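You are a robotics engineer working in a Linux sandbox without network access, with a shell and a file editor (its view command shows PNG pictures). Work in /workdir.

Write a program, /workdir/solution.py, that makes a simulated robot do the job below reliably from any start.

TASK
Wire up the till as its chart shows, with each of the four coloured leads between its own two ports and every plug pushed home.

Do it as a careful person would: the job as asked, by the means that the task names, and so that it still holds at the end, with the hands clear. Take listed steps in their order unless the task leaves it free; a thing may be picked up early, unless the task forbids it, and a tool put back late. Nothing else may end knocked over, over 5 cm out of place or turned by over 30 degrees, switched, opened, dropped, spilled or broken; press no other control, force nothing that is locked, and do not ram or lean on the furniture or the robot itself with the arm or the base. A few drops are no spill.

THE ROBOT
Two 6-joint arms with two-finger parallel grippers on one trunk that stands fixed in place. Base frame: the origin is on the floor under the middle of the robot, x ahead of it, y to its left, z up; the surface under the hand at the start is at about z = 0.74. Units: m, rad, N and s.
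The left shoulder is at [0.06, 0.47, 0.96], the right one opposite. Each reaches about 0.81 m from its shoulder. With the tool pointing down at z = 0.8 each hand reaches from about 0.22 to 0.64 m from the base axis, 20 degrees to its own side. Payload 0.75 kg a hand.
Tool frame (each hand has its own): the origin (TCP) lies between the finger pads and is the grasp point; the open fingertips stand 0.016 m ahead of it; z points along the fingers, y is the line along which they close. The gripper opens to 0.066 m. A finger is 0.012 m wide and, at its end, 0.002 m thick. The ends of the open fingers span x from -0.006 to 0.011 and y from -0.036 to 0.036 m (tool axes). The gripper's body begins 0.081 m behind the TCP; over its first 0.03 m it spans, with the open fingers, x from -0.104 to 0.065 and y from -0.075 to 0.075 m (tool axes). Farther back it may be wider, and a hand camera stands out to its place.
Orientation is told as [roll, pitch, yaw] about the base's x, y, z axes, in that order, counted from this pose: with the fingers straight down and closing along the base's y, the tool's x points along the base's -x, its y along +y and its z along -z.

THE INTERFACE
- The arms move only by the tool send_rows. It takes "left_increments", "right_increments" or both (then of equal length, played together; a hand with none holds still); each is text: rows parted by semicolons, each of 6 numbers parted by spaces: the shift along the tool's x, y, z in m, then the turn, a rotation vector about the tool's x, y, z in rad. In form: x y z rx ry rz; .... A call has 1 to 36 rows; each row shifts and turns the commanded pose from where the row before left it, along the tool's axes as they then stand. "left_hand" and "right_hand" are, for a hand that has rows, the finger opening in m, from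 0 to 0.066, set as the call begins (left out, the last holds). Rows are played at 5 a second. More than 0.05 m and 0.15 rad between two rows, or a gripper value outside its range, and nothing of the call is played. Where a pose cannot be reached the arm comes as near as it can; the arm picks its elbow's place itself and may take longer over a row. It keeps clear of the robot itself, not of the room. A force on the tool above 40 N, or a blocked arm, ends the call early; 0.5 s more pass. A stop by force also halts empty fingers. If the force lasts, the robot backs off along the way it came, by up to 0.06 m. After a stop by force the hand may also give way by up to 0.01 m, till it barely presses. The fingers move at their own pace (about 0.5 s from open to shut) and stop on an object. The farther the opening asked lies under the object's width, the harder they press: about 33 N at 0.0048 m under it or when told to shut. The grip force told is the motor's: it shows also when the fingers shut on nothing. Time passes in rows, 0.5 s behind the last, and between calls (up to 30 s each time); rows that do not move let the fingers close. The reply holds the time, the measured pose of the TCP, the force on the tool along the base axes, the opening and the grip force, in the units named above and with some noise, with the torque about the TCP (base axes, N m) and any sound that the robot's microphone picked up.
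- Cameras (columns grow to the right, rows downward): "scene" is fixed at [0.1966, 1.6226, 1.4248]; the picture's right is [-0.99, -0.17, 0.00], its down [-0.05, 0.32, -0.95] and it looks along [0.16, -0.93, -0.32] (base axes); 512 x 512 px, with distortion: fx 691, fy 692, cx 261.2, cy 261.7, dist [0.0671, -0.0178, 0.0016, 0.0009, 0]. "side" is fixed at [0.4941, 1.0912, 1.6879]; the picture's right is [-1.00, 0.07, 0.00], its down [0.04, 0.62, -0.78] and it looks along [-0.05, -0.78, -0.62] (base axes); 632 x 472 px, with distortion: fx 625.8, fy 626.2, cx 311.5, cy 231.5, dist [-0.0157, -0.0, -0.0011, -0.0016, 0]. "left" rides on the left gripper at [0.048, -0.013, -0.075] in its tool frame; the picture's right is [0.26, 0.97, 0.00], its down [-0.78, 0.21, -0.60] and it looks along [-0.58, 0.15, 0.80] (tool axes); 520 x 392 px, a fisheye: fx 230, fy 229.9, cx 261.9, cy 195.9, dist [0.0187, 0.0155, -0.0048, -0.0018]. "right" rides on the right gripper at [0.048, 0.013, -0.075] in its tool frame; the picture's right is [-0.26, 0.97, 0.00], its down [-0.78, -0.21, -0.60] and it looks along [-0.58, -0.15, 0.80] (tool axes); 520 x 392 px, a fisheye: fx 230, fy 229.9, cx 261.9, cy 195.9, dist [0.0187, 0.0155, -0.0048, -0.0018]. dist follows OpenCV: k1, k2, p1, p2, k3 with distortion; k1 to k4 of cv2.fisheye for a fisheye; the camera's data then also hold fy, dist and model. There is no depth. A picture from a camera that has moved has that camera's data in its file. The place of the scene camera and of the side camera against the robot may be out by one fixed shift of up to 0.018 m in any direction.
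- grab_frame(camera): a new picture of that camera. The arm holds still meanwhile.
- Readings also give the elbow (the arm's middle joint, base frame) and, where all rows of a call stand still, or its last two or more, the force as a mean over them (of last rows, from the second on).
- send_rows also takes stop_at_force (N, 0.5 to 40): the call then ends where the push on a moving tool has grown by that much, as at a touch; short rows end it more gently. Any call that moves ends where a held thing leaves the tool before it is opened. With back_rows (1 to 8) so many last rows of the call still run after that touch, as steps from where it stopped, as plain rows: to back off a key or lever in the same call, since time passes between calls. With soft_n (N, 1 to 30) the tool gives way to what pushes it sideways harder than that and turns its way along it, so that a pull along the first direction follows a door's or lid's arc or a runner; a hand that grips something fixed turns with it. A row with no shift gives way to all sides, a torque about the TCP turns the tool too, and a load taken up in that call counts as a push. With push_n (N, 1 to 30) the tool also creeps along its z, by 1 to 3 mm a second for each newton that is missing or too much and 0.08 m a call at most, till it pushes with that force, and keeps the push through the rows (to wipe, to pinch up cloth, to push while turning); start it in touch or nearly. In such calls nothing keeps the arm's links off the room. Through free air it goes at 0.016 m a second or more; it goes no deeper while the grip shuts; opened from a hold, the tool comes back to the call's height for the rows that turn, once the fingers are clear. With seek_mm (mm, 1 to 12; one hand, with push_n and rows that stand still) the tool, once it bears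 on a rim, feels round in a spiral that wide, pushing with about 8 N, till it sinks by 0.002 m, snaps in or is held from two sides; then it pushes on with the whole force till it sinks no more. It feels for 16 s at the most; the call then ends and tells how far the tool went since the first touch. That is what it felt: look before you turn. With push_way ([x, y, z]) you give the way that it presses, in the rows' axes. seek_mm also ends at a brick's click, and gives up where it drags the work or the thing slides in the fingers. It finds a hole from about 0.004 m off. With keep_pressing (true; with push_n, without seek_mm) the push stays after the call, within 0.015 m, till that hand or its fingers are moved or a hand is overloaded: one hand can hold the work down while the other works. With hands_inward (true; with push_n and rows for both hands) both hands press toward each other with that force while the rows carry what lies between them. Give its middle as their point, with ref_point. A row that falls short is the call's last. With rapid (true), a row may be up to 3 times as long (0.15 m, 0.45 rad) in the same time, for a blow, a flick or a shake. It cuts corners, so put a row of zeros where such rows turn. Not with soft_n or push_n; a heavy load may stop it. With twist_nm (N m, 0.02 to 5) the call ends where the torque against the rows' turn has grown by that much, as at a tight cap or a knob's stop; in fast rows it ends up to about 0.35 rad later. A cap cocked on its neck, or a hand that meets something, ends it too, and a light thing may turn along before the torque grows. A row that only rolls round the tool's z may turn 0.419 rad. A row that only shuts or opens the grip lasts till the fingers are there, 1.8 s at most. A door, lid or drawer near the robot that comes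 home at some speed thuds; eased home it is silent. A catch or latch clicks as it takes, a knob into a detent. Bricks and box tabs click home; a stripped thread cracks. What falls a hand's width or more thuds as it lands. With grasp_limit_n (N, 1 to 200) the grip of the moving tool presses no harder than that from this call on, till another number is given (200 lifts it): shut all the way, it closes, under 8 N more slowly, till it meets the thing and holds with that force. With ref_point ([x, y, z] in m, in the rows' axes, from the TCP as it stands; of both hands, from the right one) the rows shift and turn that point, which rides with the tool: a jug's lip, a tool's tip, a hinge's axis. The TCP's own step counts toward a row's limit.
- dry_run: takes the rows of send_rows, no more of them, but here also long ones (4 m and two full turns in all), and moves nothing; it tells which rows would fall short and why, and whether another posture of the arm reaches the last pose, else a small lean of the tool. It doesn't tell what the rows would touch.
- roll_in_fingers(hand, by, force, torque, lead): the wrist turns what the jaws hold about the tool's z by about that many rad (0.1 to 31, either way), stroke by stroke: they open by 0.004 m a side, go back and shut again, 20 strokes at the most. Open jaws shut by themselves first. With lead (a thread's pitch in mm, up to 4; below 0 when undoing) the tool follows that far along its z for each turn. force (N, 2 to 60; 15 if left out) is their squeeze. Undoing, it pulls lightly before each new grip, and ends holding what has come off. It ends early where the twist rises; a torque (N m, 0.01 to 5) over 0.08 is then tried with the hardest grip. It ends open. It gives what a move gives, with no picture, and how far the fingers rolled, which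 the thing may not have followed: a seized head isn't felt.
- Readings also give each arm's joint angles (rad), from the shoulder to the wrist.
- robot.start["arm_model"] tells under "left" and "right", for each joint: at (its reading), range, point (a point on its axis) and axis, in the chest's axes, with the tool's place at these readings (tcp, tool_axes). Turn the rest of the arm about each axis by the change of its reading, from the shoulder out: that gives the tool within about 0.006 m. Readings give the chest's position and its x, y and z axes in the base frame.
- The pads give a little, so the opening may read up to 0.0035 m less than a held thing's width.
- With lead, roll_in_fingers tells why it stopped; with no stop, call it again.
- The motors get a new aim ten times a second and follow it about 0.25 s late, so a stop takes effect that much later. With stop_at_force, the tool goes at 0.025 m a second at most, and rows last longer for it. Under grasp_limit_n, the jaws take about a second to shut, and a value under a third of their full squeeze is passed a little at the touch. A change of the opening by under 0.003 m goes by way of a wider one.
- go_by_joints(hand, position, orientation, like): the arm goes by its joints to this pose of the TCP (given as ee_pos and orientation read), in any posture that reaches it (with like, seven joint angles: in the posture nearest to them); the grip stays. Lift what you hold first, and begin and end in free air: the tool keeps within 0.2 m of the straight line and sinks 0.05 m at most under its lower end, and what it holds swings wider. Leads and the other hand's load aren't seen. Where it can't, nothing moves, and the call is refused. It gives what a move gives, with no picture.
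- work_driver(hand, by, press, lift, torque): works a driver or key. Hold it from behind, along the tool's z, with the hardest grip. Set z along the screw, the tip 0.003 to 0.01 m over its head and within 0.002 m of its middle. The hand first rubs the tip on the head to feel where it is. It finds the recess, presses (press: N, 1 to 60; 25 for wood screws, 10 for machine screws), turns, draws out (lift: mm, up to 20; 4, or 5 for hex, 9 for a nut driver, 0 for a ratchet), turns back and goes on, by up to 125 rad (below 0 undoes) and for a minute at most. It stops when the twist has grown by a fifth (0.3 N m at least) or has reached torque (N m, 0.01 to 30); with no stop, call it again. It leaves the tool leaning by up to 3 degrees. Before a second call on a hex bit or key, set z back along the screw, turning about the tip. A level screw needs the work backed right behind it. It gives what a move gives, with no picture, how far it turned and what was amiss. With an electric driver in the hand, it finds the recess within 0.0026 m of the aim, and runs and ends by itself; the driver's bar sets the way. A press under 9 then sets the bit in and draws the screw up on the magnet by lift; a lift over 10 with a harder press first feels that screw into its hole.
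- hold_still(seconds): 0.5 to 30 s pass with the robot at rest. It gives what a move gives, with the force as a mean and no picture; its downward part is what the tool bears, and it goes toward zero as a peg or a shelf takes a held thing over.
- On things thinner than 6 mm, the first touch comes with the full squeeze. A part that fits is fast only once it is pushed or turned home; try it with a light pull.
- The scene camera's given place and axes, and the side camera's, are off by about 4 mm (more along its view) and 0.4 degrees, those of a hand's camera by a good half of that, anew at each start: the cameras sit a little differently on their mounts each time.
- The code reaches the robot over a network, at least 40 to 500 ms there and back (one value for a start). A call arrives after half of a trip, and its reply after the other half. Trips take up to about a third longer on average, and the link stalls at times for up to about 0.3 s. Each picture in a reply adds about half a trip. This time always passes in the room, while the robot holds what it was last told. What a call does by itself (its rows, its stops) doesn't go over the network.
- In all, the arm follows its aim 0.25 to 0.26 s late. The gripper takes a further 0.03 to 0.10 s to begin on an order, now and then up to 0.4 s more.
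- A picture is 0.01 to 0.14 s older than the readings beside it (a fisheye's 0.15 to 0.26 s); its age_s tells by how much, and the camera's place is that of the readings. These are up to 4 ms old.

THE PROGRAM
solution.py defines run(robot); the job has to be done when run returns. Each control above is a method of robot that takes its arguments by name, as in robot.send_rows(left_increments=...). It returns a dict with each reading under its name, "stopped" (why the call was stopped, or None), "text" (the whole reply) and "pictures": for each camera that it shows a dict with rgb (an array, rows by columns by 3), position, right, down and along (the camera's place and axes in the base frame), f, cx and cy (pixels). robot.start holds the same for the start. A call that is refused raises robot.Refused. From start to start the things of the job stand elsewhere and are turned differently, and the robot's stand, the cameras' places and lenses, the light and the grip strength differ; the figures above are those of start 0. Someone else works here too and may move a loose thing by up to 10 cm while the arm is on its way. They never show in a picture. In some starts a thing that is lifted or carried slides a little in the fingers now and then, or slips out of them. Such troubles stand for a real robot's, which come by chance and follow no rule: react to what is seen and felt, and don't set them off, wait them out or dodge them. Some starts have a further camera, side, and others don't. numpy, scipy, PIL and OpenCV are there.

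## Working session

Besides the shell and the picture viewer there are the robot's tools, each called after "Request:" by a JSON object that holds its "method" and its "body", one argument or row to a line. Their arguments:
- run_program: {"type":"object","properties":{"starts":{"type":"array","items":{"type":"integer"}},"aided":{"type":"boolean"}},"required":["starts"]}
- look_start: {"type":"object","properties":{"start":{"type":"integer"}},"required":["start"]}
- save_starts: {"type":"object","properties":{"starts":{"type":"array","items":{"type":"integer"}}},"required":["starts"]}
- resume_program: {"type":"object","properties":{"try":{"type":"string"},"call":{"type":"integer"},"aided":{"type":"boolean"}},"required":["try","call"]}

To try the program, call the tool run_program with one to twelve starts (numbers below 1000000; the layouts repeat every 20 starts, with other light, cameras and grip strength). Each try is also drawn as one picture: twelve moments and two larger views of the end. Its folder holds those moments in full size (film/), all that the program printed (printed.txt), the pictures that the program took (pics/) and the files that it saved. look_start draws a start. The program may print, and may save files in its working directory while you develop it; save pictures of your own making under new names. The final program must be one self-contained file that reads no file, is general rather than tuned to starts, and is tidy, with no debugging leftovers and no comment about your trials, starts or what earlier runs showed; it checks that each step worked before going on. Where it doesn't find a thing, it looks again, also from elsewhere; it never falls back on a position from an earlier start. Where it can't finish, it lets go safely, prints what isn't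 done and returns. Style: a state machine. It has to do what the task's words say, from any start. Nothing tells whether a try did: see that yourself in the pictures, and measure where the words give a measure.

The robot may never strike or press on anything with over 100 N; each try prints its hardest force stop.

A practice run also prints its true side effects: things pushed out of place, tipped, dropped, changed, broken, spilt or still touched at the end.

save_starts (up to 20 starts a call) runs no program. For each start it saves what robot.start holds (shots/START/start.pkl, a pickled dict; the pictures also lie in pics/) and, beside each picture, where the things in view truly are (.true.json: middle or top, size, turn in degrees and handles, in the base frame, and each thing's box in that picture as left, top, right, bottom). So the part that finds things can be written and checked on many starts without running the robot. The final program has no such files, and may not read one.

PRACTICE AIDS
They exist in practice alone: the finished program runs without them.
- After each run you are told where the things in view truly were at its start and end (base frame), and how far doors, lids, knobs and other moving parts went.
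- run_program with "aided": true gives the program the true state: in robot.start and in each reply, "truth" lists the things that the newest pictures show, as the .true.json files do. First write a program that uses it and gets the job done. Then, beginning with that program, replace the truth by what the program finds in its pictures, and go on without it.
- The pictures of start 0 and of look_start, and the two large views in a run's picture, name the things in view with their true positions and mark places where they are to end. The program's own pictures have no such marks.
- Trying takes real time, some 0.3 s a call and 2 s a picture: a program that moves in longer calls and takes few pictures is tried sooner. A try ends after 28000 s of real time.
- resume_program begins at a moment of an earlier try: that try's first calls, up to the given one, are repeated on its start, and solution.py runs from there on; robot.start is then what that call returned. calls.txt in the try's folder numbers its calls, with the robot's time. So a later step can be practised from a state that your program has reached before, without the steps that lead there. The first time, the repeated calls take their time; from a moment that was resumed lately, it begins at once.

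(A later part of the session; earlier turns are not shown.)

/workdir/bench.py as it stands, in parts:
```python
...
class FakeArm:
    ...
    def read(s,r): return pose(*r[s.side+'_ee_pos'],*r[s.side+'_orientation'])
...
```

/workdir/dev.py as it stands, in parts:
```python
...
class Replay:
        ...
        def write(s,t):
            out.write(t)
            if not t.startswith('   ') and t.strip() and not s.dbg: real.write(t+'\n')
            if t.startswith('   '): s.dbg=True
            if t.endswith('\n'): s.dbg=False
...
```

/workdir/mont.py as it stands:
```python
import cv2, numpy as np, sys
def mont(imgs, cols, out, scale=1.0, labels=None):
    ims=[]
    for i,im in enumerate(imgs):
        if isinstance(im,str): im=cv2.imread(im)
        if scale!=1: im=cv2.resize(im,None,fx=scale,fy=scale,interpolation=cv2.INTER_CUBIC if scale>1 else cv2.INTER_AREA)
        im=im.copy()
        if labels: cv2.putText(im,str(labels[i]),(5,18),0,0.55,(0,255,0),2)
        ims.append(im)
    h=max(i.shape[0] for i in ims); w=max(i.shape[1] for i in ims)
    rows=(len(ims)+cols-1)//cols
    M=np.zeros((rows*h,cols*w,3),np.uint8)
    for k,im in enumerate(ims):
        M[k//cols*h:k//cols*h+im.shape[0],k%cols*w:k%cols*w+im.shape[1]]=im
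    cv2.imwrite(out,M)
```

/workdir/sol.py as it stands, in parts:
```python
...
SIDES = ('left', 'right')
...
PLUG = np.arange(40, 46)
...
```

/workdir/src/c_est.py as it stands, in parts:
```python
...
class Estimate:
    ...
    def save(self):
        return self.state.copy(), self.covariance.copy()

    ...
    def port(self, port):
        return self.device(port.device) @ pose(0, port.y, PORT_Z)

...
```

```bash
cd /workdir && cat src/d_arm.py src/e_job.py
```

```text
# --------------------------------------------------------------------------------------- arms


class Setback(Exception):
    """A step did not work."""


class Arm:
    """Moves one arm, making up for the friction and the softness of its joints."""

    # By how much a joint's command leads it when it has come to rest, going up and going down.
    LEADS = np.array([[3, -3, 3, 2, 1, 2], [-3, -42, -14, -2, -4, -3]]) / 1000
    LEARNING = np.array([0.2, 0.6, 0.4, 0.15, 0.2, 0.15])
    NOT_WORTH_REVERSING = np.array([0.8, 6, 4, 3, 1.5, 5]) / 1000
    STIFFNESS = np.array([150, 300, 350, 90, 400, 20])  # N m / rad

    def __init__(self, robot, side):
        self.robot, self.side = robot, side
        self.linkage = Linkage(robot.start, side)
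        self.leads, self.ways, self.heard = self.LEADS.copy(), np.ones(6), ''
        self.note(robot.start)
        self.command, self.aim = self.read(robot.start), self.joints
        self.adrift = True  # the robot's commanded pose may differ from self.command
        self.park = pose(0.35, 0.4 if side == 'left' else -0.4, 1.02, pitch=-1.3)
        self.park_joints = self.linkage.solve(self.park, (0.5, -0.5, 2.5, 0, -0.5, 0))

    def read(self, reply):
        return pose(*reply[self.side + '_ee_pos'], *reply[self.side + '_orientation'])

    def note(self, reply):
        near = np.array(reply[self.side + '_joint angles'])[REAL_JOINTS]
        self.joints = self.linkage.solve(self.read(reply), near)
        self.opening = reply[self.side + '_opening']
        self.force = np.array(reply[self.side + '_wrist_force'])
        self.heard += ''.join(text for text in reply['text'].splitlines() if text.startswith('heard'))

    def unfold(self):
        """Goes to the parking pose with the wrist bent upward, the posture for all the work."""
        where = numbers(self.park).tolist()
        reply = self.robot.go_by_joints(hand=self.side, position=where[:3], orientation=where[3:],
                                        like=np.insert(self.park_joints, 2, 0).tolist())
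        self.note(reply)
        self.adrift = bool(reply['stopped'])
        self.command = self.read(reply) if self.adrift else self.park

    def reaches(self, goals):
        """Whether the hand gets through these poses, with room in its joints."""
        joints, last = self.park_joints, self.park
        for goal in goals:
            for last in line(last, goal, 0.08):
                joints = self.linkage.solve(last, joints)
            room = np.minimum(joints - self.linkage.limits[:, 0], self.linkage.limits[:, 1] - joints)
            if norm(difference(self.linkage.hand(joints), goal)) > 1e-4 or room.min() < 0.1:
                return False
        return True

    def send(self, commands, opening=None):
        """Plays commanded poses, one a row, and sets the fingers."""
        rows = []
        for goal in commands:
            for command in line(self.command, goal, 0.045):
                step, self.command = inv(self.command) @ command, command
                row = np.r_[TOOL_AXES @ step[:3, 3], TOOL_AXES @ turn_vector(step[:3, :3])]
                rows.append(' '.join(f'{value:.7f}' for value in row))
        fingers = {} if opening is None else {self.side + '_hand': opening}
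        for first in range(0, len(rows), 36):
            reply = self.robot.send_rows(
                **{self.side + '_increments': '; '.join(rows[first:first + 36])}, **fingers)
            self.note(reply)
            if reply['stopped'] or 'out of reach' in reply['text']:
                self.command, self.adrift = self.read(reply), True
                raise Setback(reply['stopped'] or 'a pose is out of reach')

    def set_fingers(self, opening):
        self.send([self.command] * 4, opening)

    def command_for(self, goal, offsets, point, force):
        """The command that takes the hand to goal and presses with force at a point of it.

        A joint that would have to cross its friction's dead band for a tiny step stays, and the
        others put the point in its place.
        """
        target = self.linkage.solve(goal, self.aim + offsets)
        slope = self.linkage.jacobian(target, place(goal, point))
        step = target - offsets - self.aim
        stays = (step * self.ways < 0) & (np.abs(step) < self.NOT_WORTH_REVERSING)
        if stays.any():
            weighted = slope / np.repeat([0.0003, 0.015], 3)[:, None]
            missing = weighted @ (step * stays)
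            free = weighted * ~stays
            step = step * ~stays + np.linalg.solve(free.T @ free + 1e3 * np.eye(6), free.T @ missing)
        self.ways = np.where(step * self.ways < -2e-4, -self.ways, self.ways)
        self.aim = self.aim + step
        lead = np.where(self.ways > 0, *self.leads)
        return self.linkage.hand(self.aim + lead + slope[:3].T @ force / self.STIFFNESS)

    def move(self, goals, offsets, point, opening=None):
        """Goes through free air by way of the goals, and learns the joints' leads."""
        self.aim = start = self.joints
        last, commands = self.linkage.hand(self.joints + offsets), []
        for goal in goals:
            path = line(last, goal, 0.03)
            if goal is goals[-1] and norm(difference(last, goal)[:3]) > 0.008:
                path[-1:] = line(([last] + path)[-2], goal, 0.012)
            commands += [self.command_for(step, offsets, point, np.zeros(3)) for step in path]
            last = goal
        self.send(commands + commands[-1:], opening)
        learning = self.LEARNING * (np.abs(self.aim - start) > 0.001) * (self.aim - self.joints)
        self.leads += learning * [self.ways > 0, self.ways < 0]
        self.leads = np.clip(self.leads, self.LEADS - 0.012, self.LEADS + 0.012)

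    def press(self, steps, offsets, point):
        """Goes on from the last aim through (goal, force) steps, in touch with something."""
        commands = [self.command_for(goal, offsets, point, force) for goal, force in steps]
        self.send(commands + commands[-1:])

    def relax(self):
        """Stays where it is without pressing."""
        self.send([self.linkage.hand(self.joints + self.leads.mean(0))] * 2)

# ------------------------------------------------------------------------------------ the job

WIDE, NARROW = 0.066, 0.04                      # finger openings
GRIP = pose(-0.021, 0, 0.0135, pitch=-0.733)    # the hand in the axes of the plug that it holds
OVERVIEW = pose(-0.12, 0, 0.05, pitch=-0.78)  # the hand in the axes of the port it looks at
NEAREST = 0.3                                   # x of a hand that looks; the arm folds no closer
FITS = 0.55                                     # the least score of a plug's outline
TRIES = 4                                       # for each port


class Job:
    """The state machine: each state is a method that returns the next one."""

    def __init__(self, robot):
        self.robot = robot
        self.arms = {side: Arm(robot, side) for side in SIDES}
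        self.estimate = self.port = self.side = self.picture = self.picked_at = None
        self.tries = dict.fromkeys(CHART, 0)
        self.done, self.calibrated = set(), set()

    def run(self):
        state = self.find_kit
        while state:
            try:
                state = state()
            except (Setback, self.robot.Refused) as trouble:
                print(f'{state.__name__}: {trouble}')
                state = self.recover

    # -- helpers

    @property
    def arm(self):
        return self.arms[self.side]

    def move(self, *goals, opening=None):
        self.arm.move(goals, self.estimate.offsets(self.side), self.point(), opening)

    def point(self):
        """The point of the hand that has to be exact: the held plug's tip, else the TCP."""
        if not self.estimate.holder:
            return np.zeros(3)
        return place(pose(*self.estimate.state[PLUG]), (PLUGS[self.port.colour].tip, 0, 0))

    def hand(self):
        return self.estimate.hand(self.side)

    def tip(self):
        """Where the plug's tip is, in the port's axes."""
        return place(inv(self.estimate.port(self.port)) @ self.estimate.plug(),
                     (PLUGS[self.port.colour].tip, 0, 0))

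    def hand_for(self, x, y=0.0, z=0.0):
        """The hand's pose that puts the held plug's tip there, square to the port."""
        plug = self.estimate.port(self.port) @ pose(x - PLUGS[self.port.colour].tip, y, z)
        return plug @ inv(pose(*self.estimate.state[PLUG]))

    def press(self, *steps):
        """Steps of (x, y, z of the tip, force into the port)."""
        inward = self.estimate.port(self.port)[:3, 0]
        self.arm.press([(self.hand_for(*step[:3]), step[3] * inward) for step in steps],
                       self.estimate.offsets(self.side), self.point())

    def take_picture(self):
        picture = Picture(self.robot.grab_frame(camera=self.side)['pictures'][self.side])
        self.estimate.advance(self.side, picture)
        return picture

    def look(self):
        picture = self.take_picture()
        self.letters = self.estimate.see_devices(self.side, picture, self.port.device)
        return picture

    def look_at_held(self):
        """Checks that the plug is still well held, and corrects where it is."""
        self.check_grip()
        if self.estimate.follow_held(self.side, self.look(), self.port.colour) < FITS - 0.1:
            raise Setback('the plug is not seen between the fingers')
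        slid = numbers(GRIP @ pose(*self.estimate.state[PLUG]))
        if abs(slid[0]) > 0.007 or abs(slid[2]) > 0.008 or abs(slid[4]) > 0.2:
            raise Setback('the plug has slid too far in the fingers')

    def check_grip(self):
        if abs(self.arm.opening - PLUGS[self.port.colour].width + 0.001) > 0.0022:
            raise Setback(f'the fingers hold no plug (opening {self.arm.opening} m)')

    def use(self, side):
        """Makes this the working hand; the other one gets out of its way."""
        if self.side not in (None, side):
            self.withdraw()
        self.side = side

    def withdraw(self):
        x, y, _ = self.hand()[:3, 3]
        self.move(pose(min(x, self.arm.park[0, 3]), y, 0.92, pitch=-1.1), self.arm.park, opening=WIDE)

    def side_for(self, goals):
        """The hand that reaches all these poses; the nearer one if both do."""
        middle = np.mean([goal[1, 3] for goal in goals]) + {'left': 0.02, 'right': -0.02, None: 0}[self.side]
        for side in SIDES if middle > 0 else SIDES[::-1]:
            if self.arms[side].reaches(goals):
                return side
        raise Setback('no hand reaches there')

    def overview(self, shift=(0, 0, 0)):
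        """Looks at the port from afar; returns the picture, and whether its label was found."""
        goal = self.estimate.port(self.port) @ pose(*shift) @ OVERVIEW
        goal[0, 3] = max(goal[0, 3], NEAREST)
        self.move(goal, opening=WIDE)
        picture = self.take_picture()
        if self.side not in self.calibrated:
            self.estimate.see_fingers(self.side, picture, Picture(self.robot.start['pictures'][self.side]))
            self.calibrated.add(self.side)
        found = self.estimate.spot_label(self.side, picture, self.port)
        if found:
            self.letters = self.estimate.see_devices(self.side, picture, self.port.device)
        return picture, found

    def lying_plugs(self, picture, middle, size):
        """Poses of the plugs of the port's colour that lie around middle, in the device's axes."""
        board = self.estimate.device(self.port.device)
        found = find_lying(picture, inv(self.estimate.camera(self.side)) @ board,
                           self.port.colour, middle, size)
        if DEBUG: print('   lying', [(round(float(s),2), numbers(w)[[0,1,5]].round(3).tolist()) for s,w in found])
        return [board @ where for score, where in sorted(found, key=lambda f: -f[0]) if score > FITS]

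    # -- states

    def find_kit(self):
        pictures = list(self.robot.start['pictures'].values())
        for attempt in range(3):
            found = [till[1:] for till in map(find_till, map(Picture, pictures)) if till[0] > 0.62]
            if found:
                self.estimate = Estimate(self.robot.start, self.arms, np.median(found, 0))
                return self.unfold_arms
            for side, arm in self.arms.items():
                arm.send([pose(0.03, 0.08 if side == 'left' else -0.08, 0.02) @ arm.command] * 2)
            pictures = [self.robot.grab_frame(camera=name)['pictures'][name]
                        for name in self.robot.start['pictures']]
        print('The till was not found.')
        return self.report

    def unfold_arms(self):
        for arm in self.arms.values():
            arm.unfold()
        return self.next_port

    def next_port(self):
        waiting = [port for port in CHART if port not in self.done and self.tries[port] < TRIES]
        if not waiting:
            return self.park
        self.port = waiting[0]
        self.tries[self.port] += 1
        return self.find_port

    def find_port(self):
        for shift in ((0, 0, 0), (-0.03, 0.06, 0.01), (-0.03, -0.06, 0.01)):
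            self.use(self.side_for([self.estimate.port(self.port) @ GRIP]))
            self.picture, found = self.overview(shift)
            if found:
                return self.find_plug
        raise Setback(f'the port {self.port.label} was not found')

    def find_plug(self):
        port, picture = self.port, self.picture
        if self.tries[port] > 1:
            score, gap = self.estimate.see_in_port(self.side, picture, port)
            if score > FITS:
                return self.reach_for_plug
        other = next(p for p in CHART if p.colour == port.colour and p != port)
        wanted, plugs = 1 if other in self.done else 2, []
        way = np.sign(self.estimate.port(port)[1, 3] - self.estimate.port(other)[1, 3])
        for shift in (None, (-0.06, 0, 0.01), (-0.04, -0.13 * way, 0.01), (-0.04, 0.13 * way, 0.01)):
            if shift:
                picture, _ = self.overview(shift)
            for plug in self.lying_plugs(picture, (-0.115, port.y), (0.22, 0.6)):
                if all(norm(difference(plug, known)[:3]) > 0.025 for known in plugs):
                    plugs.append(plug)
            if plugs:
                break
        else:
            raise Setback(f'no {port.colour} plug was found')
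        self.estimate.lay_plug(max(plugs[:wanted], key=lambda plug: plug[1, 3] * way))
        self.estimate.see_plug(self.side, picture, port.colour)
        return self.reach_for_plug

    def reach_for_plug(self):
        colour, estimate = self.port.colour, self.estimate
        side = self.side_for([estimate.plug() @ GRIP, estimate.port(self.port) @ GRIP])
        if side != self.side:
            self.use(side)
            if not self.overview()[1]:
                raise Setback(f'the port {self.port.label} was not found')
        for _ in range(3):
            self.move(raised(estimate.plug() @ GRIP, 0.025), opening=NARROW)
            picture = self.look()
            estimate.doubt(PLUG, (0.002, 0.002, 0, 0, 0, 0.05))
            if estimate.see_plug(self.side, picture, colour) < FITS + 0.05:
                middle = inv(estimate.device(self.port.device)) @ estimate.plug()
                near = self.lying_plugs(picture, middle[:2, 3], (0.1, 0.1))
                if not near:
                    raise Setback('the plug is no longer where it was')
                estimate.lay_plug(near[0])
                estimate.see_plug(self.side, picture, colour)
            off = difference(self.hand(), estimate.plug() @ GRIP)
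            if norm(off[:2]) < 0.006 and abs(off[5]) < 0.15:
                return self.grip
        raise Setback('the hand does not get over the plug')

    def grip(self):
        estimate = self.estimate
        self.move(raised(estimate.plug() @ GRIP, 0.004), estimate.plug() @ GRIP)
        for _ in range(3):
            picture = self.look()
            estimate.doubt(PLUG, (0.0003, 0.0003, 0, 0, 0, 0.01))
            if estimate.see_plug(self.side, picture, self.port.colour) < FITS:
                raise Setback('the plug is not between the fingers')
            off = difference(self.hand(), estimate.plug() @ GRIP)
            if norm(off[:2]) < 0.003 and abs(off[2]) < 0.002:
                break
            self.move(estimate.plug() @ GRIP)
        self.picked_at = self.hand()
        self.arm.set_fingers(0.0)
        self.check_grip()
        estimate.take_plug(self.side)
        return self.carry

    def carry(self):
        x, y, _ = np.minimum(self.tip(), (-0.018, np.inf, np.inf))
        self.move(raised(self.hand(), 0.02), self.hand_for(x, y, 0.005))
        self.look_at_held()
        self.move(self.hand_for(-0.022, 0, 0.005), self.hand_for(-0.012, 0, 0.001))
        self.look_at_held()
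        return self.line_up

    def line_up(self):
        self.move(self.hand_for(-0.005))
        self.look_at_held()
        for gap in (0.003, 0.002, 0.0015):
            self.move(self.hand_for(-gap))
            if norm(self.tip()[1:]) < 0.0007:
                break
        return self.enter

    def enter(self):
        """Presses the tip lightly on the port's mouth and steers it until it sinks in."""
        aim = np.zeros(2)
        self.arm.heard = ''
        self.press((0, *aim, 0), (0.0005, *aim, 4), (0.002, *aim, 7), (0.003, *aim, 9), (0.004, *aim, 9))
        for guess in ((0, 0), (0, 0), (0, 1), (0, -1), (1, 0), (-1, 0), (0, 2), (0, -2)):
            if self.tip()[0] > 0.005:
                return self.push_home
            self.look_at_held()
            if self.tip()[0] > 0.004:
                return self.push_home
            self.press((0.001, *aim, 3))
            aim = np.clip(aim + np.array(guess) / 1000 - self.tip()[1:], -0.005, 0.005)
            self.press((0.001, *aim, 3), (0.001, *aim, 3), (0.002, *aim, 7), (0.004, *aim, 9))
        raise Setback('the tip does not go into the port')

    def push_home(self):
        length = PLUGS[self.port.colour].tip
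        self.arm.aim = self.arm.joints
        depth, y, z = self.tip()
        self.press(*[(x, y, z, 10) for x in np.linspace(depth, length, 4)[1:]], (length, y, z, 14))
        for force in (18, 21, 24):
            _, y, z = self.tip()
            self.press((length, y, z, force))
            if 'snap' in self.arm.heard:
                break
        return self.let_go

    def let_go(self):
        self.arm.relax()
        self.arm.set_fingers(NARROW)
        self.estimate.holder = None
        self.estimate.doubt(STAND[self.port.device], (0.0007, 0.0005, 0.005))
        self.move(self.hand() @ pose(z=0.02), self.hand() @ pose(-0.01, 0, 0.05))
        score, gap = self.estimate.see_in_port(self.side, self.look(), self.port)
        if DEBUG: print('   seat %.2f gap %.1f'%(score,gap*1000), self.arm.heard)
        if score < FITS - 0.1 or (gap > 0.0015 and 'snap' not in self.arm.heard) or gap > 0.003:
            raise Setback('the plug is not home')
        self.done.add(self.port)
        return self.next_port

    def recover(self):
        """Puts down what the hand holds, and gets the hand clear."""
        if self.side is None:
            return self.report
        try:
            if self.estimate.holder and 0.008 < self.arm.opening < 0.03:
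                self.move(self.hand() @ inv(GRIP) @ pose(-0.02) @ GRIP,
                          raised(self.picked_at, 0.03), raised(self.picked_at, 0.004))
        except Setback as trouble:
            print(f'recover: {trouble}')
        self.estimate.holder = None
        try:
            self.arm.set_fingers(NARROW)
            self.move(raised(self.hand() @ pose(z=0.02), 0.03))
        except Setback as trouble:
            print(f'recover: {trouble}')
        if self.arm.adrift:
            self.arm.unfold()
        return self.next_port

    def park(self):
        self.withdraw()
        return self.report

    def report(self):
        for port in CHART:
            if port not in self.done:
                print(f'Not done: the {port.colour} plug for {port.label} on the {port.device.lower()}.')
        print(f'{len(self.done)} of {len(CHART)} plugs are home.')


def run(robot):
    Job(robot).run()
```

```bash
cd /workdir && cat dev.py wrap.py tr.sh && echo ------- && cat bench.py bs.py mkops.py && echo ------ && cat vw.py vf.py && ls runs runs/011_start14 | head -60
```

```text
"""dev wrapper: records calls, traces the job against the truth"""
import sys, pickle, time, io, traceback, contextlib
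import numpy as np, cv2
from numpy.linalg import inv, norm
np.set_printoptions(precision=1,suppress=True,linewidth=220,sign=' ')
def pack(rep):
    r=dict(rep); r['pictures']={k:dict(v,rgb=cv2.imencode('.png',np.asarray(v['rgb']))[1]) for k,v in rep.get('pictures',{}).items()}; return r
def unpack(rep):
    r=dict(rep); r['pictures']={k:dict(v,rgb=cv2.imdecode(v['rgb'],1)) for k,v in rep.get('pictures',{}).items()}; return r
class Rec:
    def __init__(s,robot):
        s.r=robot; s.start=robot.start; s.Refused=robot.Refused; s.log=[('start',{},pack(robot.start))]; s.truth={}; s.t=0; s.n=0; s.last=None; s.note(robot.start); s.npic=0
    def note(s,rep):
        s.t=rep.get('time_s',s.t); s.last=rep
        if rep.get('truth'):
            for t in rep['truth']:
                s.truth[t['name']]=[]
            for t in rep['truth']: s.truth[t['name']].append(t)
    def __getattr__(s,name):
        def call(**kw):
            s.n+=1
            try: rep=getattr(s.r,name)(**kw)
            except s.Refused as e:
                s.log.append((name,kw,str(e))); raise
            s.log.append((name,kw,pack(rep))); s.note(rep); return rep
        return call
class Replay:
    class Refused(Exception): pass
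    class End(BaseException): pass
    def __init__(s,path): s.L=pickle.load(open(path,'rb')); s.start=unpack(s.L[0][2]); s.i=0
    def __getattr__(s,name):
        def call(**kw):
            s.i+=1
            if s.i>=len(s.L) or s.L[s.i][0]!=name: raise Replay.End(s.i)
            if isinstance(s.L[s.i][2],str): raise s.Refused(s.L[s.i][2])
            return unpack(s.L[s.i][2])
        return call
def traced(S,robot,out,prefix='',hook=None):
    R=Rec(robot); snaps=[]; P=lambda *a: print('%3d %5.1f'%(R.n,R.t),*a,file=out,flush=True)
    def true_port(port):
        t=R.truth.get(port.device.lower())
        if t: t=t[0]; return S.pose(*t['centre'][:2],.749,yaw=np.radians(t['yaw']+90))@S.pose(-.055,port.y,S.PORT_Z)
    def true_plug(job):
        col=job.port.colour; T=R.truth.get(col+' plug'); tp=true_port(job.port)
        if not T or tp is None: return
        near=(tp@inv(job.estimate.port(job.port))@job.estimate.plug())[:3,3]
        t=min(T,key=lambda t:norm(np.array(t['centre'])-near))
        return inv(tp)@S.pose(*t['centre'],0,np.radians(90-t['tilt']),np.radians(t['yaw']+90))@S.pose(.02+S.PLUGS[col].tip/2)
    def where(job):
        if job.port is None: return ''
        e=S.numbers(inv(job.estimate.port(job.port))@job.estimate.plug()@S.pose(S.PLUGS[job.port.colour].tip)); o='tip %s %s'%(e[:3]*1000,np.degrees(e[3:]))
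        t=true_plug(job) if R.last.get('truth') else None
        if t is not None: t=S.numbers(t); o+=' TRUE %s %s'%(t[:3]*1000,np.degrees(t[4:]))
        return o
    job=S.Job(R)
    def wrap(cls,name,after=None,before=None):
        f=getattr(cls,name)
        def g(self,*a,**k):
            if before: before(self,*a)
            r=f(self,*a,**k)
            if after: after(self,r,*a)
            return r
        g.__name__=name; setattr(cls,name,g)
    src=open(S.__file__).read(); import re
    for name in re.findall(r'def (\w+)\(self\)',src[src.index('# -- states'):]):
        wrap(S.Job,name,before=lambda j,name=name:P('==',name,*((j.side,j.port.colour,j.port.label) if j.port and name in('find_port','recover') else ())))
    def snap(tag,E,r,side,pic,colour):
        snaps.append(dict(n=R.n,tag=tag,score=r,side=side,colour=colour,view=inv(E.camera(side))@E.plug(),holder=E.holder,state=E.state.copy(),port=inv(E.camera(side))@E.port(job.port)))
        P('  ',tag,np.round(np.float64(r),4).tolist(),where(job),('own %s'%((lambda v:np.r_[v[:3]*1000,np.degrees(v[3:])])(S.numbers(S.GRIP@inv(E.hand(side))@E.plug()))) if norm((inv(E.hand(side))@E.plug())[:3,3])<.06 else ''))
    depth=[0]
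    def enter(*a): depth[0]+=1
    def leave(tag):
        def f(E,r,side,pic,c,*a):
            depth[0]-=1
            if not depth[0]: snap(tag,E,r,side,pic,getattr(c,'colour',c))
        return f
    for n in('see_plug','follow_held','see_in_port'): wrap(S.Estimate,n,leave(n),enter)
    h0=[0]
    wrap(S.Estimate,'see_devices',lambda E,r,side,pic,*a:P('   letters',r,'jump',(inv(E.port(job.port))@E.hand(side))[:3,3]*1000-h0[0]),lambda E,side,pic,*a:h0.__setitem__(0,(inv(E.port(job.port))@E.hand(side))[:3,3]*1000))
    wrap(S.Estimate,'spot_label',lambda E,r,side,pic,port:P('   spot',r,E.state[S.STAND[port.device]]*1000))
    wrap(S.Job,'press',lambda j,r,*st:P('   press',np.array(st[-1])*[1000,1000,1000,1],where(j),'F',j.arm.force,j.arm.heard))
    wrap(S.Job,'move',lambda j,r,*g:P('   move off',(lambda v:np.r_[v[:3]*1000,np.degrees(v[3:])])(S.difference(g[-1],j.hand())),where(j) if j.estimate.holder else '','F',j.arm.force,'op',j.arm.opening,j.arm.heard))
    if hook: hook(job,R,P,wrap)
    class Tee:
        def write(s,t):
            out.write(t)
            if not t.startswith('   ') and t.strip() and not s.dbg: real.write(t+'\n')
            if t.startswith('   '): s.dbg=True
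            if t.endswith('\n'): s.dbg=False
        dbg=False
        def flush(s): pass
    real=sys.stdout
    try:
        with contextlib.redirect_stdout(Tee()): job.run()
    except Replay.End as e: print('replay ended',e)
    except Exception: traceback.print_exc(file=out); traceback.print_exc(file=real)
    finally:
        if not isinstance(robot,Replay): pickle.dump(R.log,open(prefix+'log.pkl','wb'))
        pickle.dump(snaps,open(prefix+'snaps.pkl','wb'))
    return job
import sys, importlib.util, shutil
sys.path.insert(0,'/workdir')
import dev
def run(robot):
    shutil.copy('/workdir/sol.py','sol_used.py')
    spec=importlib.util.spec_from_file_location('sol_used','sol_used.py'); S=importlib.util.module_from_spec(spec); spec.loader.exec_module(S); S.DEBUG=1
    dev.traced(S,robot,open('trace.txt','w'))
#!/bin/bash
# tr.sh run from to [pattern to drop]
awk -v a=$2 -v b=$3 '{ if ($1 ~ /^[0-9]+$/ && $2 ~ /^[0-9.]+$/) n=$1; if (n>=a && n<=b) print }' runs/$1/trace.txt | grep -v -E "${4:-XXXX}" | sed -e 's/  */ /g' -e 's/\[ /[/g' -e 's/ \]/]/g' -e 's/^ *\([0-9]*\) [0-9.]* /\1 /' -e 's/heard: //g' | cut -c1-200
-------
# open-loop replay of the present estimator along the recorded operations; writes bench.pkl per run
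import sys,pickle,dev,os
import sol as S
from sol import *
for kv in os.environ.get('SET','').split(';'):
    if kv: exec(kv,S.__dict__)
class FakeArm:
    def __init__(s,st,side): s.side=side; s.linkage=Linkage(st,side); s.joints=s.linkage.solve(s.read(st),np.array(st[side+'_joint angles'])[REAL_JOINTS])
    def read(s,r): return pose(*r[s.side+'_ee_pos'],*r[s.side+'_orientation'])
def true_rel(T,port,near):
    t=T.get(port.device.lower()); P=T.get(port.colour+' plug')
    if not t or not P: return None
    t=t[0]; tp=pose(*t['centre'][:2],.749,yaw=np.radians(t['yaw']+90))@pose(-.055,port.y,PORT_Z)
    c=[inv(tp)@pose(*t['centre'],0,np.radians(90-t['tilt']),np.radians(t['yaw']+90))@pose(.02-PLUGS[port.colour].tip/2) for t in P]
    return min(c,key=lambda c:norm((c-near)[:3,3]))
def bench(d):
    L=pickle.load(open(d+'/log.pkl','rb')); st=dev.unpack(L[0][2]); arms={h:FakeArm(st,h) for h in SIDES}
    F=[t[1:] for t in map(find_till,map(Picture,st['pictures'].values())) if t[0]>.62]; E=Estimate(st,arms,np.median(F,0)); out=[]; letters=0
    for o in pickle.load(open(d+'/ops.pkl','rb')):
        h,port,op=o['side'],CHART[o['port']],o['op']; E.holder=o['holder']
        if op=='advance':
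            pic=Picture(dev.unpack(L[o['n']][2])['pictures'][h]); npic=o['n']
            for s in SIDES: arms[s].joints=o['joints'][s]
            E.advance(h,pic); continue
        if op=='take_plug': arms[h].joints=o['joints'][h]; E.take_plug(h); continue
        if op=='doubt': E.doubt(*o['args']); continue
        if op=='lay_plug': E.lay_plug(E.camera(h)@o['args'][0]); continue
        if op=='see_fingers': E.see_fingers(h,pic,Picture(st['pictures'][h])); continue
        prior=E.state[PLUG].copy(); rel0=inv(E.port(port))@E.hand(h)
        if op=='spot_label': r=E.spot_label(h,pic,port)
        elif op=='see_devices': r=letters=E.see_devices(h,pic,port.device)
        elif op=='see_in_port': r=E.see_in_port(h,pic,port)
        else: r=getattr(E,op)(h,pic,port.colour)
        rel=inv(E.port(port))@E.plug(); cam=inv(E.camera(h))
        out.append(dict(run=d,n=npic,op=op,r=r,side=h,port=o['port'],letters=letters,holder=E.holder,rel=rel,true=true_rel(o['truth'],port,rel),view=cam@E.plug(),hand=cam@E.hand(h),board=cam@E.device(port.device),prior=prior,own=E.state[PLUG].copy(),
            jump=(inv(E.port(port))@E.hand(h)-rel0)[:3,3],truth=o['truth'],portview=cam@E.port(port)))
    pickle.dump(out,open(d+'/bench%s.pkl'%os.environ.get('TAG',''),'wb'))
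if __name__=='__main__':
    for d in sys.argv[1:]: bench(d)
import pickle,glob,sys,os
from sol import *
np.set_printoptions(precision=1,suppress=True,linewidth=200)
def load(tag=''): return [e for f in sorted(glob.glob('runs/*/bench%s.pkl'%tag)) for e in pickle.load(open(f,'rb'))]
def err(e):
    t=pose(PLUGS[CHART[e['port']].colour].tip); d=numbers(e['rel']@t)-numbers(e['true']@t); return np.r_[d[:3]*1000,np.degrees(d[4:])]
if __name__=='__main__':
    B=load(os.environ.get('TAG',''))
    for col in PLUGS:
        for name,f in(('board',lambda e:e['op']=='see_plug' and e['letters']>3 and e['view'][2,3]<.12),('held',lambda e:e['op']=='follow_held' and e['true'][0,3]>-.03 and abs(e['true'][1,3])<.02),('port',lambda e:e['op']=='see_in_port' and e['true'][2,3]>-.005)):
            X=[e for e in B if CHART[e['port']].colour==col and e['true'] is not None and f(e)]; D=np.array([err(e) for e in X]); sc=np.array([np.ravel(e['r'])[0] for e in X])
            print('%6s %5s n%3d'%(col,name,len(X)),'med',np.median(D,0),'mad',1.48*np.median(abs(D-np.median(D,0)),0),'max',abs(D-np.median(D,0)).max(0),'score %.2f %.2f %.2f'%tuple(np.percentile(sc,[0,5,50])))
    print('few letters near port',[(e['run'][-7:],e['n'],int(e['letters'])) for e in B if e['op']=='follow_held' and e['letters']<4 and e['true'] is not None and abs(e['true'][1,3])<.02][:30])
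    print('jumps',[(e['run'][-7:],e['n'],int(e['r']),int(norm(e['jump'])*1000)) for e in B if e['op']=='see_devices' and norm(e['jump'])>.006])
    print('spot failed',[(e['run'][-7:],e['n']) for e in B if e['op']=='spot_label' and not e['r']])
# replays a run with the code it used, and records the estimator's top-level operations
import sys,pickle,dev,rp,io,os
import numpy as np
from numpy.linalg import inv
def make(d):
    S=rp.load(d+'/sol_used.py'); ops=[]; depth=[0]
    def hook(job,R,P,wrap):
        def before(name):
            def f(E,*a):
                depth[0]+=1
                if depth[0]>1 or job.estimate is None: return
                a=[('pic',) if isinstance(x,S.Picture) else ('port',S.CHART.index(x)) if isinstance(x,S.Port) else x for x in a]
                if name=='lay_plug': a=[inv(E.camera(job.side))@a[0]]
                ops.append(dict(op=name,args=a,n=R.n,side=job.side,holder=E.holder,joints={h:E.arms[h].joints.copy() for h in S.SIDES},port=S.CHART.index(job.port),truth=dict(R.truth),done=[S.CHART.index(p) for p in job.done]))
            return f
        def after(*a): depth[0]-=1
        for n in 'advance spot_label see_devices see_plug see_fingers lay_plug take_plug follow_held see_in_port doubt'.split(): wrap(S.Estimate,n,after,before(n))
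    dev.traced(S,dev.Replay(d+'/log.pkl'),io.StringIO(),'/tmp/%d'%os.getpid(),hook)
    pickle.dump(ops,open(d+'/ops.pkl','wb')); print(d,len(ops),ops[-1]['n'])
for d in sys.argv[1:]: make(d)
------
# vw.py rundir n1 n2 ... : crops with the fitted outline
import sys,pickle,dev
from sol import *
from mont import mont
def crop(pic,view,colour,half=55,k=3,extra=None,image=None,dots=True):
    c=pic.pixels(view,[-.010,0,0]).round().astype(int); x0,y0=np.clip(c-half,0,np.array(pic.rgb.shape[1::-1])-2*half)
    src=pic.rgb[...,::-1] if image is None else np.dstack([image*255]*3)
    im=cv2.resize((255*(src[y0:y0+2*half,x0:x0+2*half]/255)**.75).astype(np.uint8),None,fx=k,fy=k,interpolation=cv2.INTER_CUBIC)
    f=lambda u: tuple((((u-[x0,y0]+.5)*k-.5)*16).round().astype(int).tolist())
    for v,col in ([(view,(0,255,0))] if dots else [])+([(extra,(255,0,255))] if extra is not None else []):
        for a,b,o in plug_outline(v,colour):
            for t in np.linspace(0,1,5): cv2.circle(im,f(pic.pixels(v,a+t*(b-a))),14,col,-1,cv2.LINE_AA,4)
    return cv2.rotate(im,cv2.ROTATE_180)
if __name__=='__main__':
    import glob
    ims=[];lab=[]
    for arg in sys.argv[1:]:
        run,ns=arg.split(':'); d=glob.glob('runs/'+run)[0]
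        L=pickle.load(open(d+'/log.pkl','rb')); S={s['n']:s for s in pickle.load(open(d+'/snaps.pkl','rb'))}
        for n in ns.split(','):
            like=n.endswith('l'); raw=n.endswith('r'); n=int(n.strip('lr')); s=S[n]; pic=Picture(dev.unpack(L[n][2])['pictures'][s['side']])
            ims.append(crop(pic,s['view'],s['colour'],image=pic.likeness(s['colour']) if like else None,dots=not raw)); lab.append('%s:%d %.2f'%(d[-4:],n,np.ravel(s['score'])[0]))
    mont(ims,4,'v/a.png',1,lab)
import sys,pickle,dev,cv2,glob
from mont import mont
ims=[];lab=[]
for arg in sys.argv[1:]:
    run,ns=arg.split(':'); d=glob.glob('runs/'+run)[0]; L=pickle.load(open(d+'/log.pkl','rb'))
    for n in map(int,ns.split(',')):
        while L[n][0]!='grab_frame': n+=1
        p=list(dev.unpack(L[n][2])['pictures'].values())[0]; ims.append(cv2.rotate((255*(p['rgb'][...,::-1]/255)**.8).astype('uint8'),cv2.ROTATE_180)); lab.append('%s:%d'%(run,n))
mont(ims,3,'v/a.png',0.9,lab)
runs:
002_start0
003_start0
003_start1
004_start1
005_start1
006_start1
007_start1
008_start1
009_start2
009_start3
009_start4
009_start5
010_start6
011_start10
011_start11
011_start12
011_start13
011_start14
011_start15
011_start16
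011_start17
011_start18
011_start7
011_start8
011_start9

runs/011_start14:
__pycache__
bench.pkl
calls.txt
film
film.png
log.pkl
ops.pkl
pics
printed.txt
snaps.pkl
sol_used.py
solution.py
trace.txt
```

```bash
cd /workdir && ./tr.sh 011_start13 80 125 'letters|steady' | head -90; python3 vw.py 011_start13:89,89l,92,92l 2>&1 | tail -3
```

```text
80 see_plug 0.7989 tip [-50.9 81.7 -35.4] [-0.4 0.2 6.1] TRUE [-53.2 82.5 -35.] [0. 5.] own [-1.1 -2.5 -2.4 -0.4 0.7 0.4]
81 move off [-0.6 -0.2 0.4 0.1 -0.1 -0.3] F [0.4 1.9 5.7] op 0.0398 snap
82 see_plug 0.8923 tip [-50.8 81.8 -35.4] [-0.3 0.2 6.2] TRUE [-53.2 82.5 -35.] [0. 5.] own [1.3 0.5 -0.1 0.1 0.3 0.4]
83 == carry
84 move off [0.4 0.5 -1.7 -0. 0.3 0.2] tip [-50.6 84. 3.2] [-0. 0.3 0.2] TRUE [-53. 82.7 8.8] [-16. 1.] F [0.7 -0.7 -5.] op 0.0203 snap
85 follow_held 0.7388 tip [-49.9 81.7 4.6] [-1. 0.3 0.6] TRUE [-53. 82.7 8.8] [-16. 1.] own [1.5 -0.2 1.7 -0.6 0.4 0.4]
86 move off [0. -0.6 0. 0.2 0. -0.4] tip [-12. -0.8 1.] [0.2 0. -0.4] TRUE [-15.5 0.6 3.8] [-16. -0.] F [-5.3 -1.7 3.7] op 0.0201 snap
87 follow_held 0.6984 tip [-12.5 -0.7 -0.3] [0.1 -0.3 -0.5] TRUE [-15.5 0.6 3.8] [-16. -0.] own [1.6 -0.2 1.8 -0.6 0.1 0.4]
87 == line_up
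88 move off [-0.3 -1.3 -1.9 0.2 -0.1 -0.1] tip [-5.3 -1.3 -1.8] [0.2 -0.1 -0.1] TRUE [-9.5 -0.1 1.8] [-16. 1.] F [-4.4 -2.9 3.4] op 0.0201 snap
89 follow_held 0.7006 tip [-5.9 -1.5 -2.1] [-0.1 -0.7 -0.2] TRUE [-9.5 -0.1 1.8] [-16. 1.] own [1.7 -0.2 1.8 -0.6 -0.2 0.4]
90 move off [2. 0.7 -0.3 -0. -0.1 0.3] tip [-0.9 0.9 -0.3] [-0. -0.1 0.3] TRUE [-4.5 0.9 3.8] [-16. 1.] F [-1.5 -0.2 -4.7] op 0.0201 snap
91 move off [0.3 1.5 0.2 -0.1 0. 0.3] tip [-1.7 1.6 0.2] [-0.1 0. 0.3] TRUE [-5.4 1.9 3.8] [-16. 1.] F [-0.1 -0.9 -5.8] op 0.0201 snap
92 move off [2.4 -0.8 2.1 0.2 -0.3 -0.4] tip [0.9 -1. 2.3] [0.2 -0.4 -0.4] TRUE [-3.5 -0.6 5.8] [-16. -0.] F [-0.2 -0.7 -4.4] op 0.0201 snap
92 == enter
93 press [4. 0. 0. 9.] tip [4.6 -0.1 2.1] [0.3 -0.1 -0.2] TRUE [0.5 0.4 5.8] [-16. -0.] F [-13.7 -4.1 5.6] 
94 follow_held 0.6697 tip [3.6 -0.6 1.6] [0.1 -0.2 -0.1] TRUE [0.5 0.4 5.8] [-16. -0.] own [1.7 -0.2 1.8 -0.6 -0.2 0.6]
95 press [1. 0. 0. 3.] tip [2.7 -0.9 1.9] [-0.5 -0.5 -0.3] TRUE [-1.5 -0.6 5.8] [-16. -0.] F [1.6 -0.2 1.1] 
96 press [4. 0.9 -1.9 9.] tip [5. 0.3 -2.1] [0.1 0.1 -0.1] TRUE [1.5 0.3 1.8] [-16. -0.] F [-7.6 -3.6 1.] 
96 == push_home
97 press [9. 0.3 -2.1 14.] tip [7.5 0.4 -3.] [0.2 0.4 0.1] TRUE [3.8 0.3 -0.1] [-14. -0.] F [-16.3 -3.5 3.] 
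98 press [9. 0.4 -3. 18.] tip [8.3 0.6 -2.6] [0.3 0.4 0.1] TRUE [4.8 0.3 -0.1] [-14. -0.] F [-22.1 -4.9 2.6] 
99 press [9. 0.6 -2.6 21.] tip [9. 0.9 -2.6] [0.8 0.4 -0.2] TRUE [5.8 0.9 0.9] [-14. -1.] F [-22.6 -6.1 5.8] 
100 press [9. 0.9 -2.6 24.] tip [9.4 0.9 -2.5] [0.5 0.3 0.1] TRUE [5.8 1.3 0.9] [-14. -0.] F [-21.9 -6.2 4.4] 
100 == let_go
103 move off [0.4 0.6 4.4 0.2 -0.4 0.2] F [4.9 3. -4.6] op 0.04 
104 see_in_port [0.864, 0.0064] tip [2.6 0.2 0.3] [-1. -1.7 -1.8] TRUE [5.4 0.9 0.6] [-6. -1.] 
 seat 0.86 gap 6.4 
let_go: the plug is not home
104 == recover right blue VIDEO
106 move off [-1.6 -0.1 1.2 -0.1 -0.5 0.3] F [5.5 3.9 -3.5] op 0.04 
106 == next_port
106 == find_port right blue VIDEO
107 move off [0.2 1.1 1.5 0.6 -0.1 -0.] F [1.8 0.2 3.] op 0.0658 
108 spot True [443.5 -279.8 22.8]
108 == find_plug
108 see_in_port [0.8482, 0.0076] tip [1.4 0.2 0.2] [-0.2 -1.1 -1.5] TRUE [5.4 0.9 0.6] [-6. -1.] 
108 == reach_for_plug
109 move off [-3.3 0.3 -0.9 0.1 -0.1 0.2] F [-4.9 -2.7 2.3] op 0.0399 
110 see_plug 0.8255 tip [3.2 0.1 0.2] [-1. -2.4 -2.2] TRUE [5.4 0.9 0.6] [-6. -1.] own [5.9 1.1 -23.5 -0.5 -1.1 -0.7]
111 move off [-0.4 0.6 -0.3 -0.1 0.1 0.2] F [-3.7 -5.1 3.3] op 0.0399 
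112 see_plug 0.83 tip [3.8 0.2 0.2] [-1.1 -3.2 -1.8] TRUE [5.4 0.9 0.6] [-6. -1.] own [0.1 0.4 -24.7 0. -0.6 0.2]
112 == grip
113 move off [0.2 1. -1.7 -0. 0.2 -0.1] F [-3.4 -4.2 3.5] op 0.0399 
114 see_plug 0.7659 tip [4.5 0.2 -0.] [-0.7 -4. -1.5] TRUE [5.4 0.9 0.6] [-6. -1.] own [1.5 -0.9 2. 0.7 -0.9 0.5]
115 == carry
116 move off [0.9 1. -3. 0.1 0.5 0.] tip [-17.2 2.6 1.8] [0.1 0.5 0.] TRUE [-1.5 2. 0.1] [2. -1.] F [4.7 4.4 -4.7] op 0.0203 
117 follow_held 0.7448 tip [-16.2 2.3 0.4] [0.4 3.2 -0.5] TRUE [-1.5 2. 0.1] [2. -1.] own [1.8 0.1 0.8 0.5 2.2 -0.3]
118 move off [-2.6 3.4 -0.9 0.1 0.2 0.3] tip [-14.6 3.7 -0.] [0.1 0.2 0.3] TRUE [-0.5 3.4 -0.6] [-1. -0.] F [-10.1 -4.1 6.3] op 0.0203 
119 follow_held 0.7237 tip [-12.6 4.6 -0.] [-0.3 -0.1 0.7] TRUE [-0.5 3.4 -0.6] [-1. -0.] own [2.2 -0. 0.6 0.6 2.2 -0.4]
119 == line_up
120 move off [-4.7 4.5 -1.1 0.2 0.4 0.6] tip [-9.7 5. -1.4] [0.2 0.4 0.6] TRUE [0.5 3.4 -2.6] [-1. -0.] F [-16.3 -2.4 6.9] op 0.0203 
121 follow_held 0.7548 tip [-9.7 4.6 -2.2] [0.1 0.4 0.7] TRUE [0.5 3.4 -2.6] [-1. -0.] own [2.6 -0.2 0.4 0.6 2.2 -0.4]
122 move off [-4.8 4.1 -1.5 0.1 0.3 1.] tip [-7.8 4.8 -1.7] [0.1 0.3 1.] TRUE [0.5 3.4 -2.6] [-1. -0.] F [-15.8 -3.9 7.3] op 0.0203 
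123 move off [-2.5 2.4 -0.9 -0.4 0.2 0.7] tip [-4.5 2.8 -1.] [-0.4 0.2 0.7] TRUE [-0.5 2.4 -1.6] [-1. -0.] F [-13.1 -2.5 5.1] op 0.0203 
124 move off [0.6 1. -0.4 -0.2 0.1 0.1] tip [-0.9 1. -0.5] [-0.2 0.1 0.1] TRUE [3.5 -0.1 0.3] [-3. -1.] F [-8.8 -2.7 2.3] op 0.0203 
124 == enter
125 press [4. 0. 0. 9.] tip [6. -2.7 -0.] [0.1 0.1 -0.2] TRUE [4.4 0.6 0.3] [-3. -3.] F [-14. -3.2 2.] 
125 == push_home
    like=n.endswith('l'); raw=n.endswith('r'); n=int(n.strip('lr')); s=S[n]; pic=Picture(dev.unpack(L[n][2])['pictures'][s['side']])
                                                                       ~^^^
KeyError: 92
```

```bash
cd /workdir && python3 vw.py 011_start13:82,82r,85,85r,89,89r,117,117r 011_start14:35,35r 011_start13:89l,117l 2>&1 | tail -3
```

```text
(no output)
```

View /workdir/v/a.png

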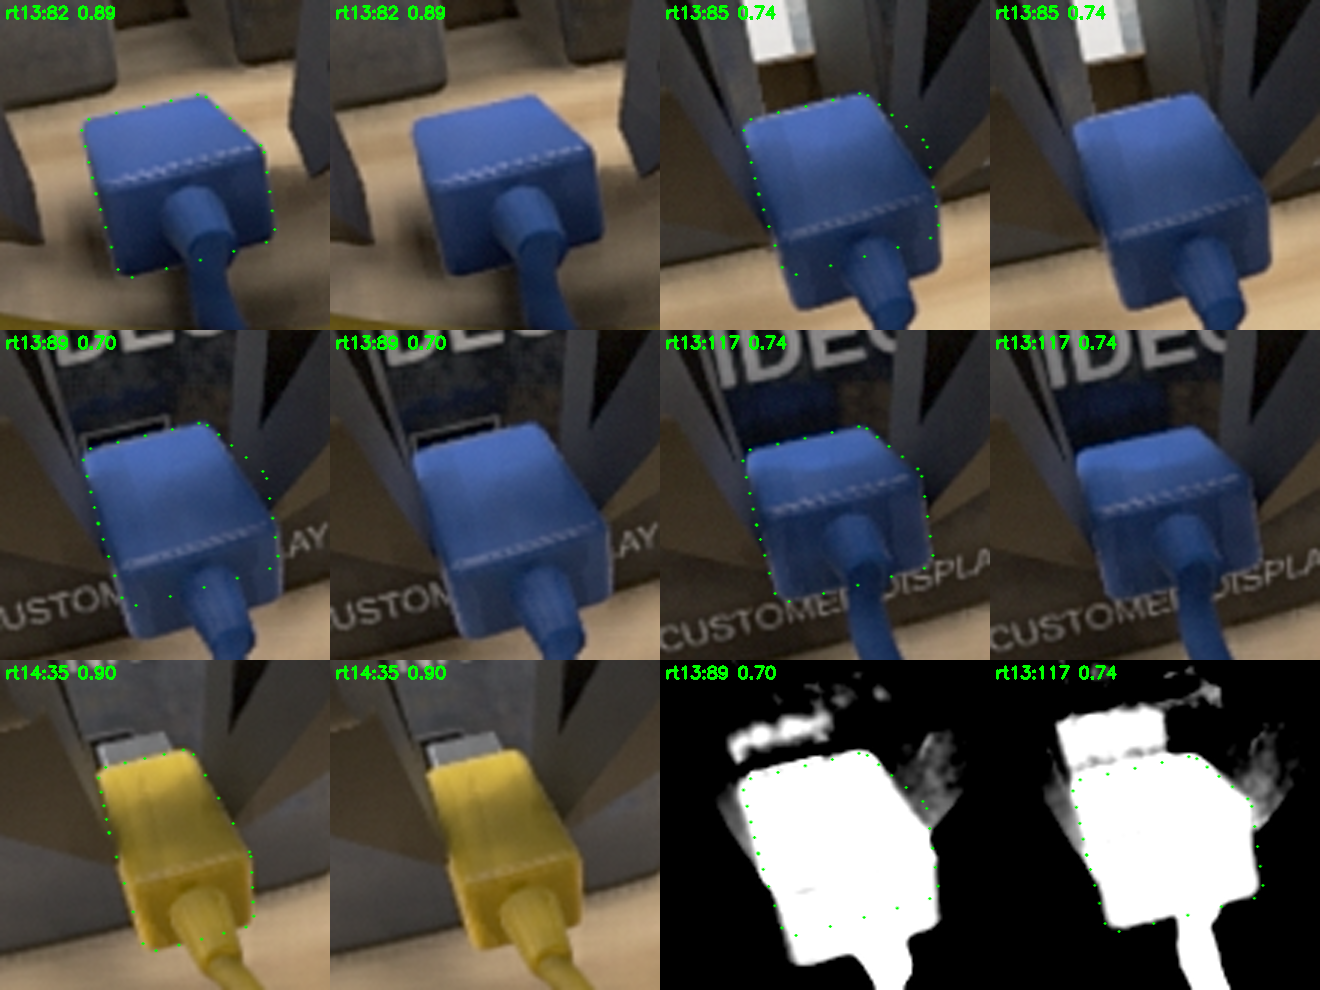

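```bash
cd /workdir && python3 - <<'E'
import re
s=open('bench.py').read()
s=s.replace("prior=E.state[PLUG].copy(); rel0","prior=E.state[PLUG].copy(); saved=E.save(); rel0")
s=s.replace("portview=cam@E.port(port))","portview=cam@E.port(port),saved=saved,after=E.save(),joints={s:arms[s].joints.copy() for s in SIDES})")
s=s.replace("    pickle.dump(out,","    pickle.dump(E,open(d+'/est.pkl','wb'))\n    pickle.dump(out,")
s=s.replace("if __name__=='__main__':\n","if __name__=='__main__':\n    from bench import bench\n")
open('bench.py','w').write(s)
E
grep -n "steady" runs/011_start13/trace.txt | sed -n 8,16p | cut -c1-150
time (ls -d runs/010* runs/011* | xargs -P2 -n1 env OMP_NUM_THREADS=1 OPENBLAS_NUM_THREADS=1 python3 bench.py)
```

```text
117:   steady 0.73 slid 0.73 [-0.1  0.   0.1  0.   1.1 -0.6]
121:   steady 0.81 slid 0.82 [ 0.3 -0.1 -0.4  0.7  1.   0.5]
126:   steady 0.76 slid 0.76 [ 0.2 -0.  -0.3 -0.1  0.2  0.5]
132:   steady 0.78 slid 0.77 [-0.  -0.  -0.4 -0.8 12.3  0.4]
168:   steady 0.74 slid 0.75 [  -0.3    0.1    2.3   -4.5 -273.3   -0.4]
172:   steady 0.70 slid 0.77 [   0.2    0.1    1.7   -1.6 -283.6    1.7]
177:   steady 0.70 slid 0.75 [  -0.2    0.1    2.     0.3 -268.1    6.2]
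185:   steady 0.67 slid 0.71 [  -0.     0.1    2.1    0.9 -298.4    1. ]
224:   steady 0.74 slid 0.74 [ 1.1 -0.4 -1.9  0.9 -9.7  6.4]
real	6m17.300s
user	11m40.819s
sys	0m11.108s
```

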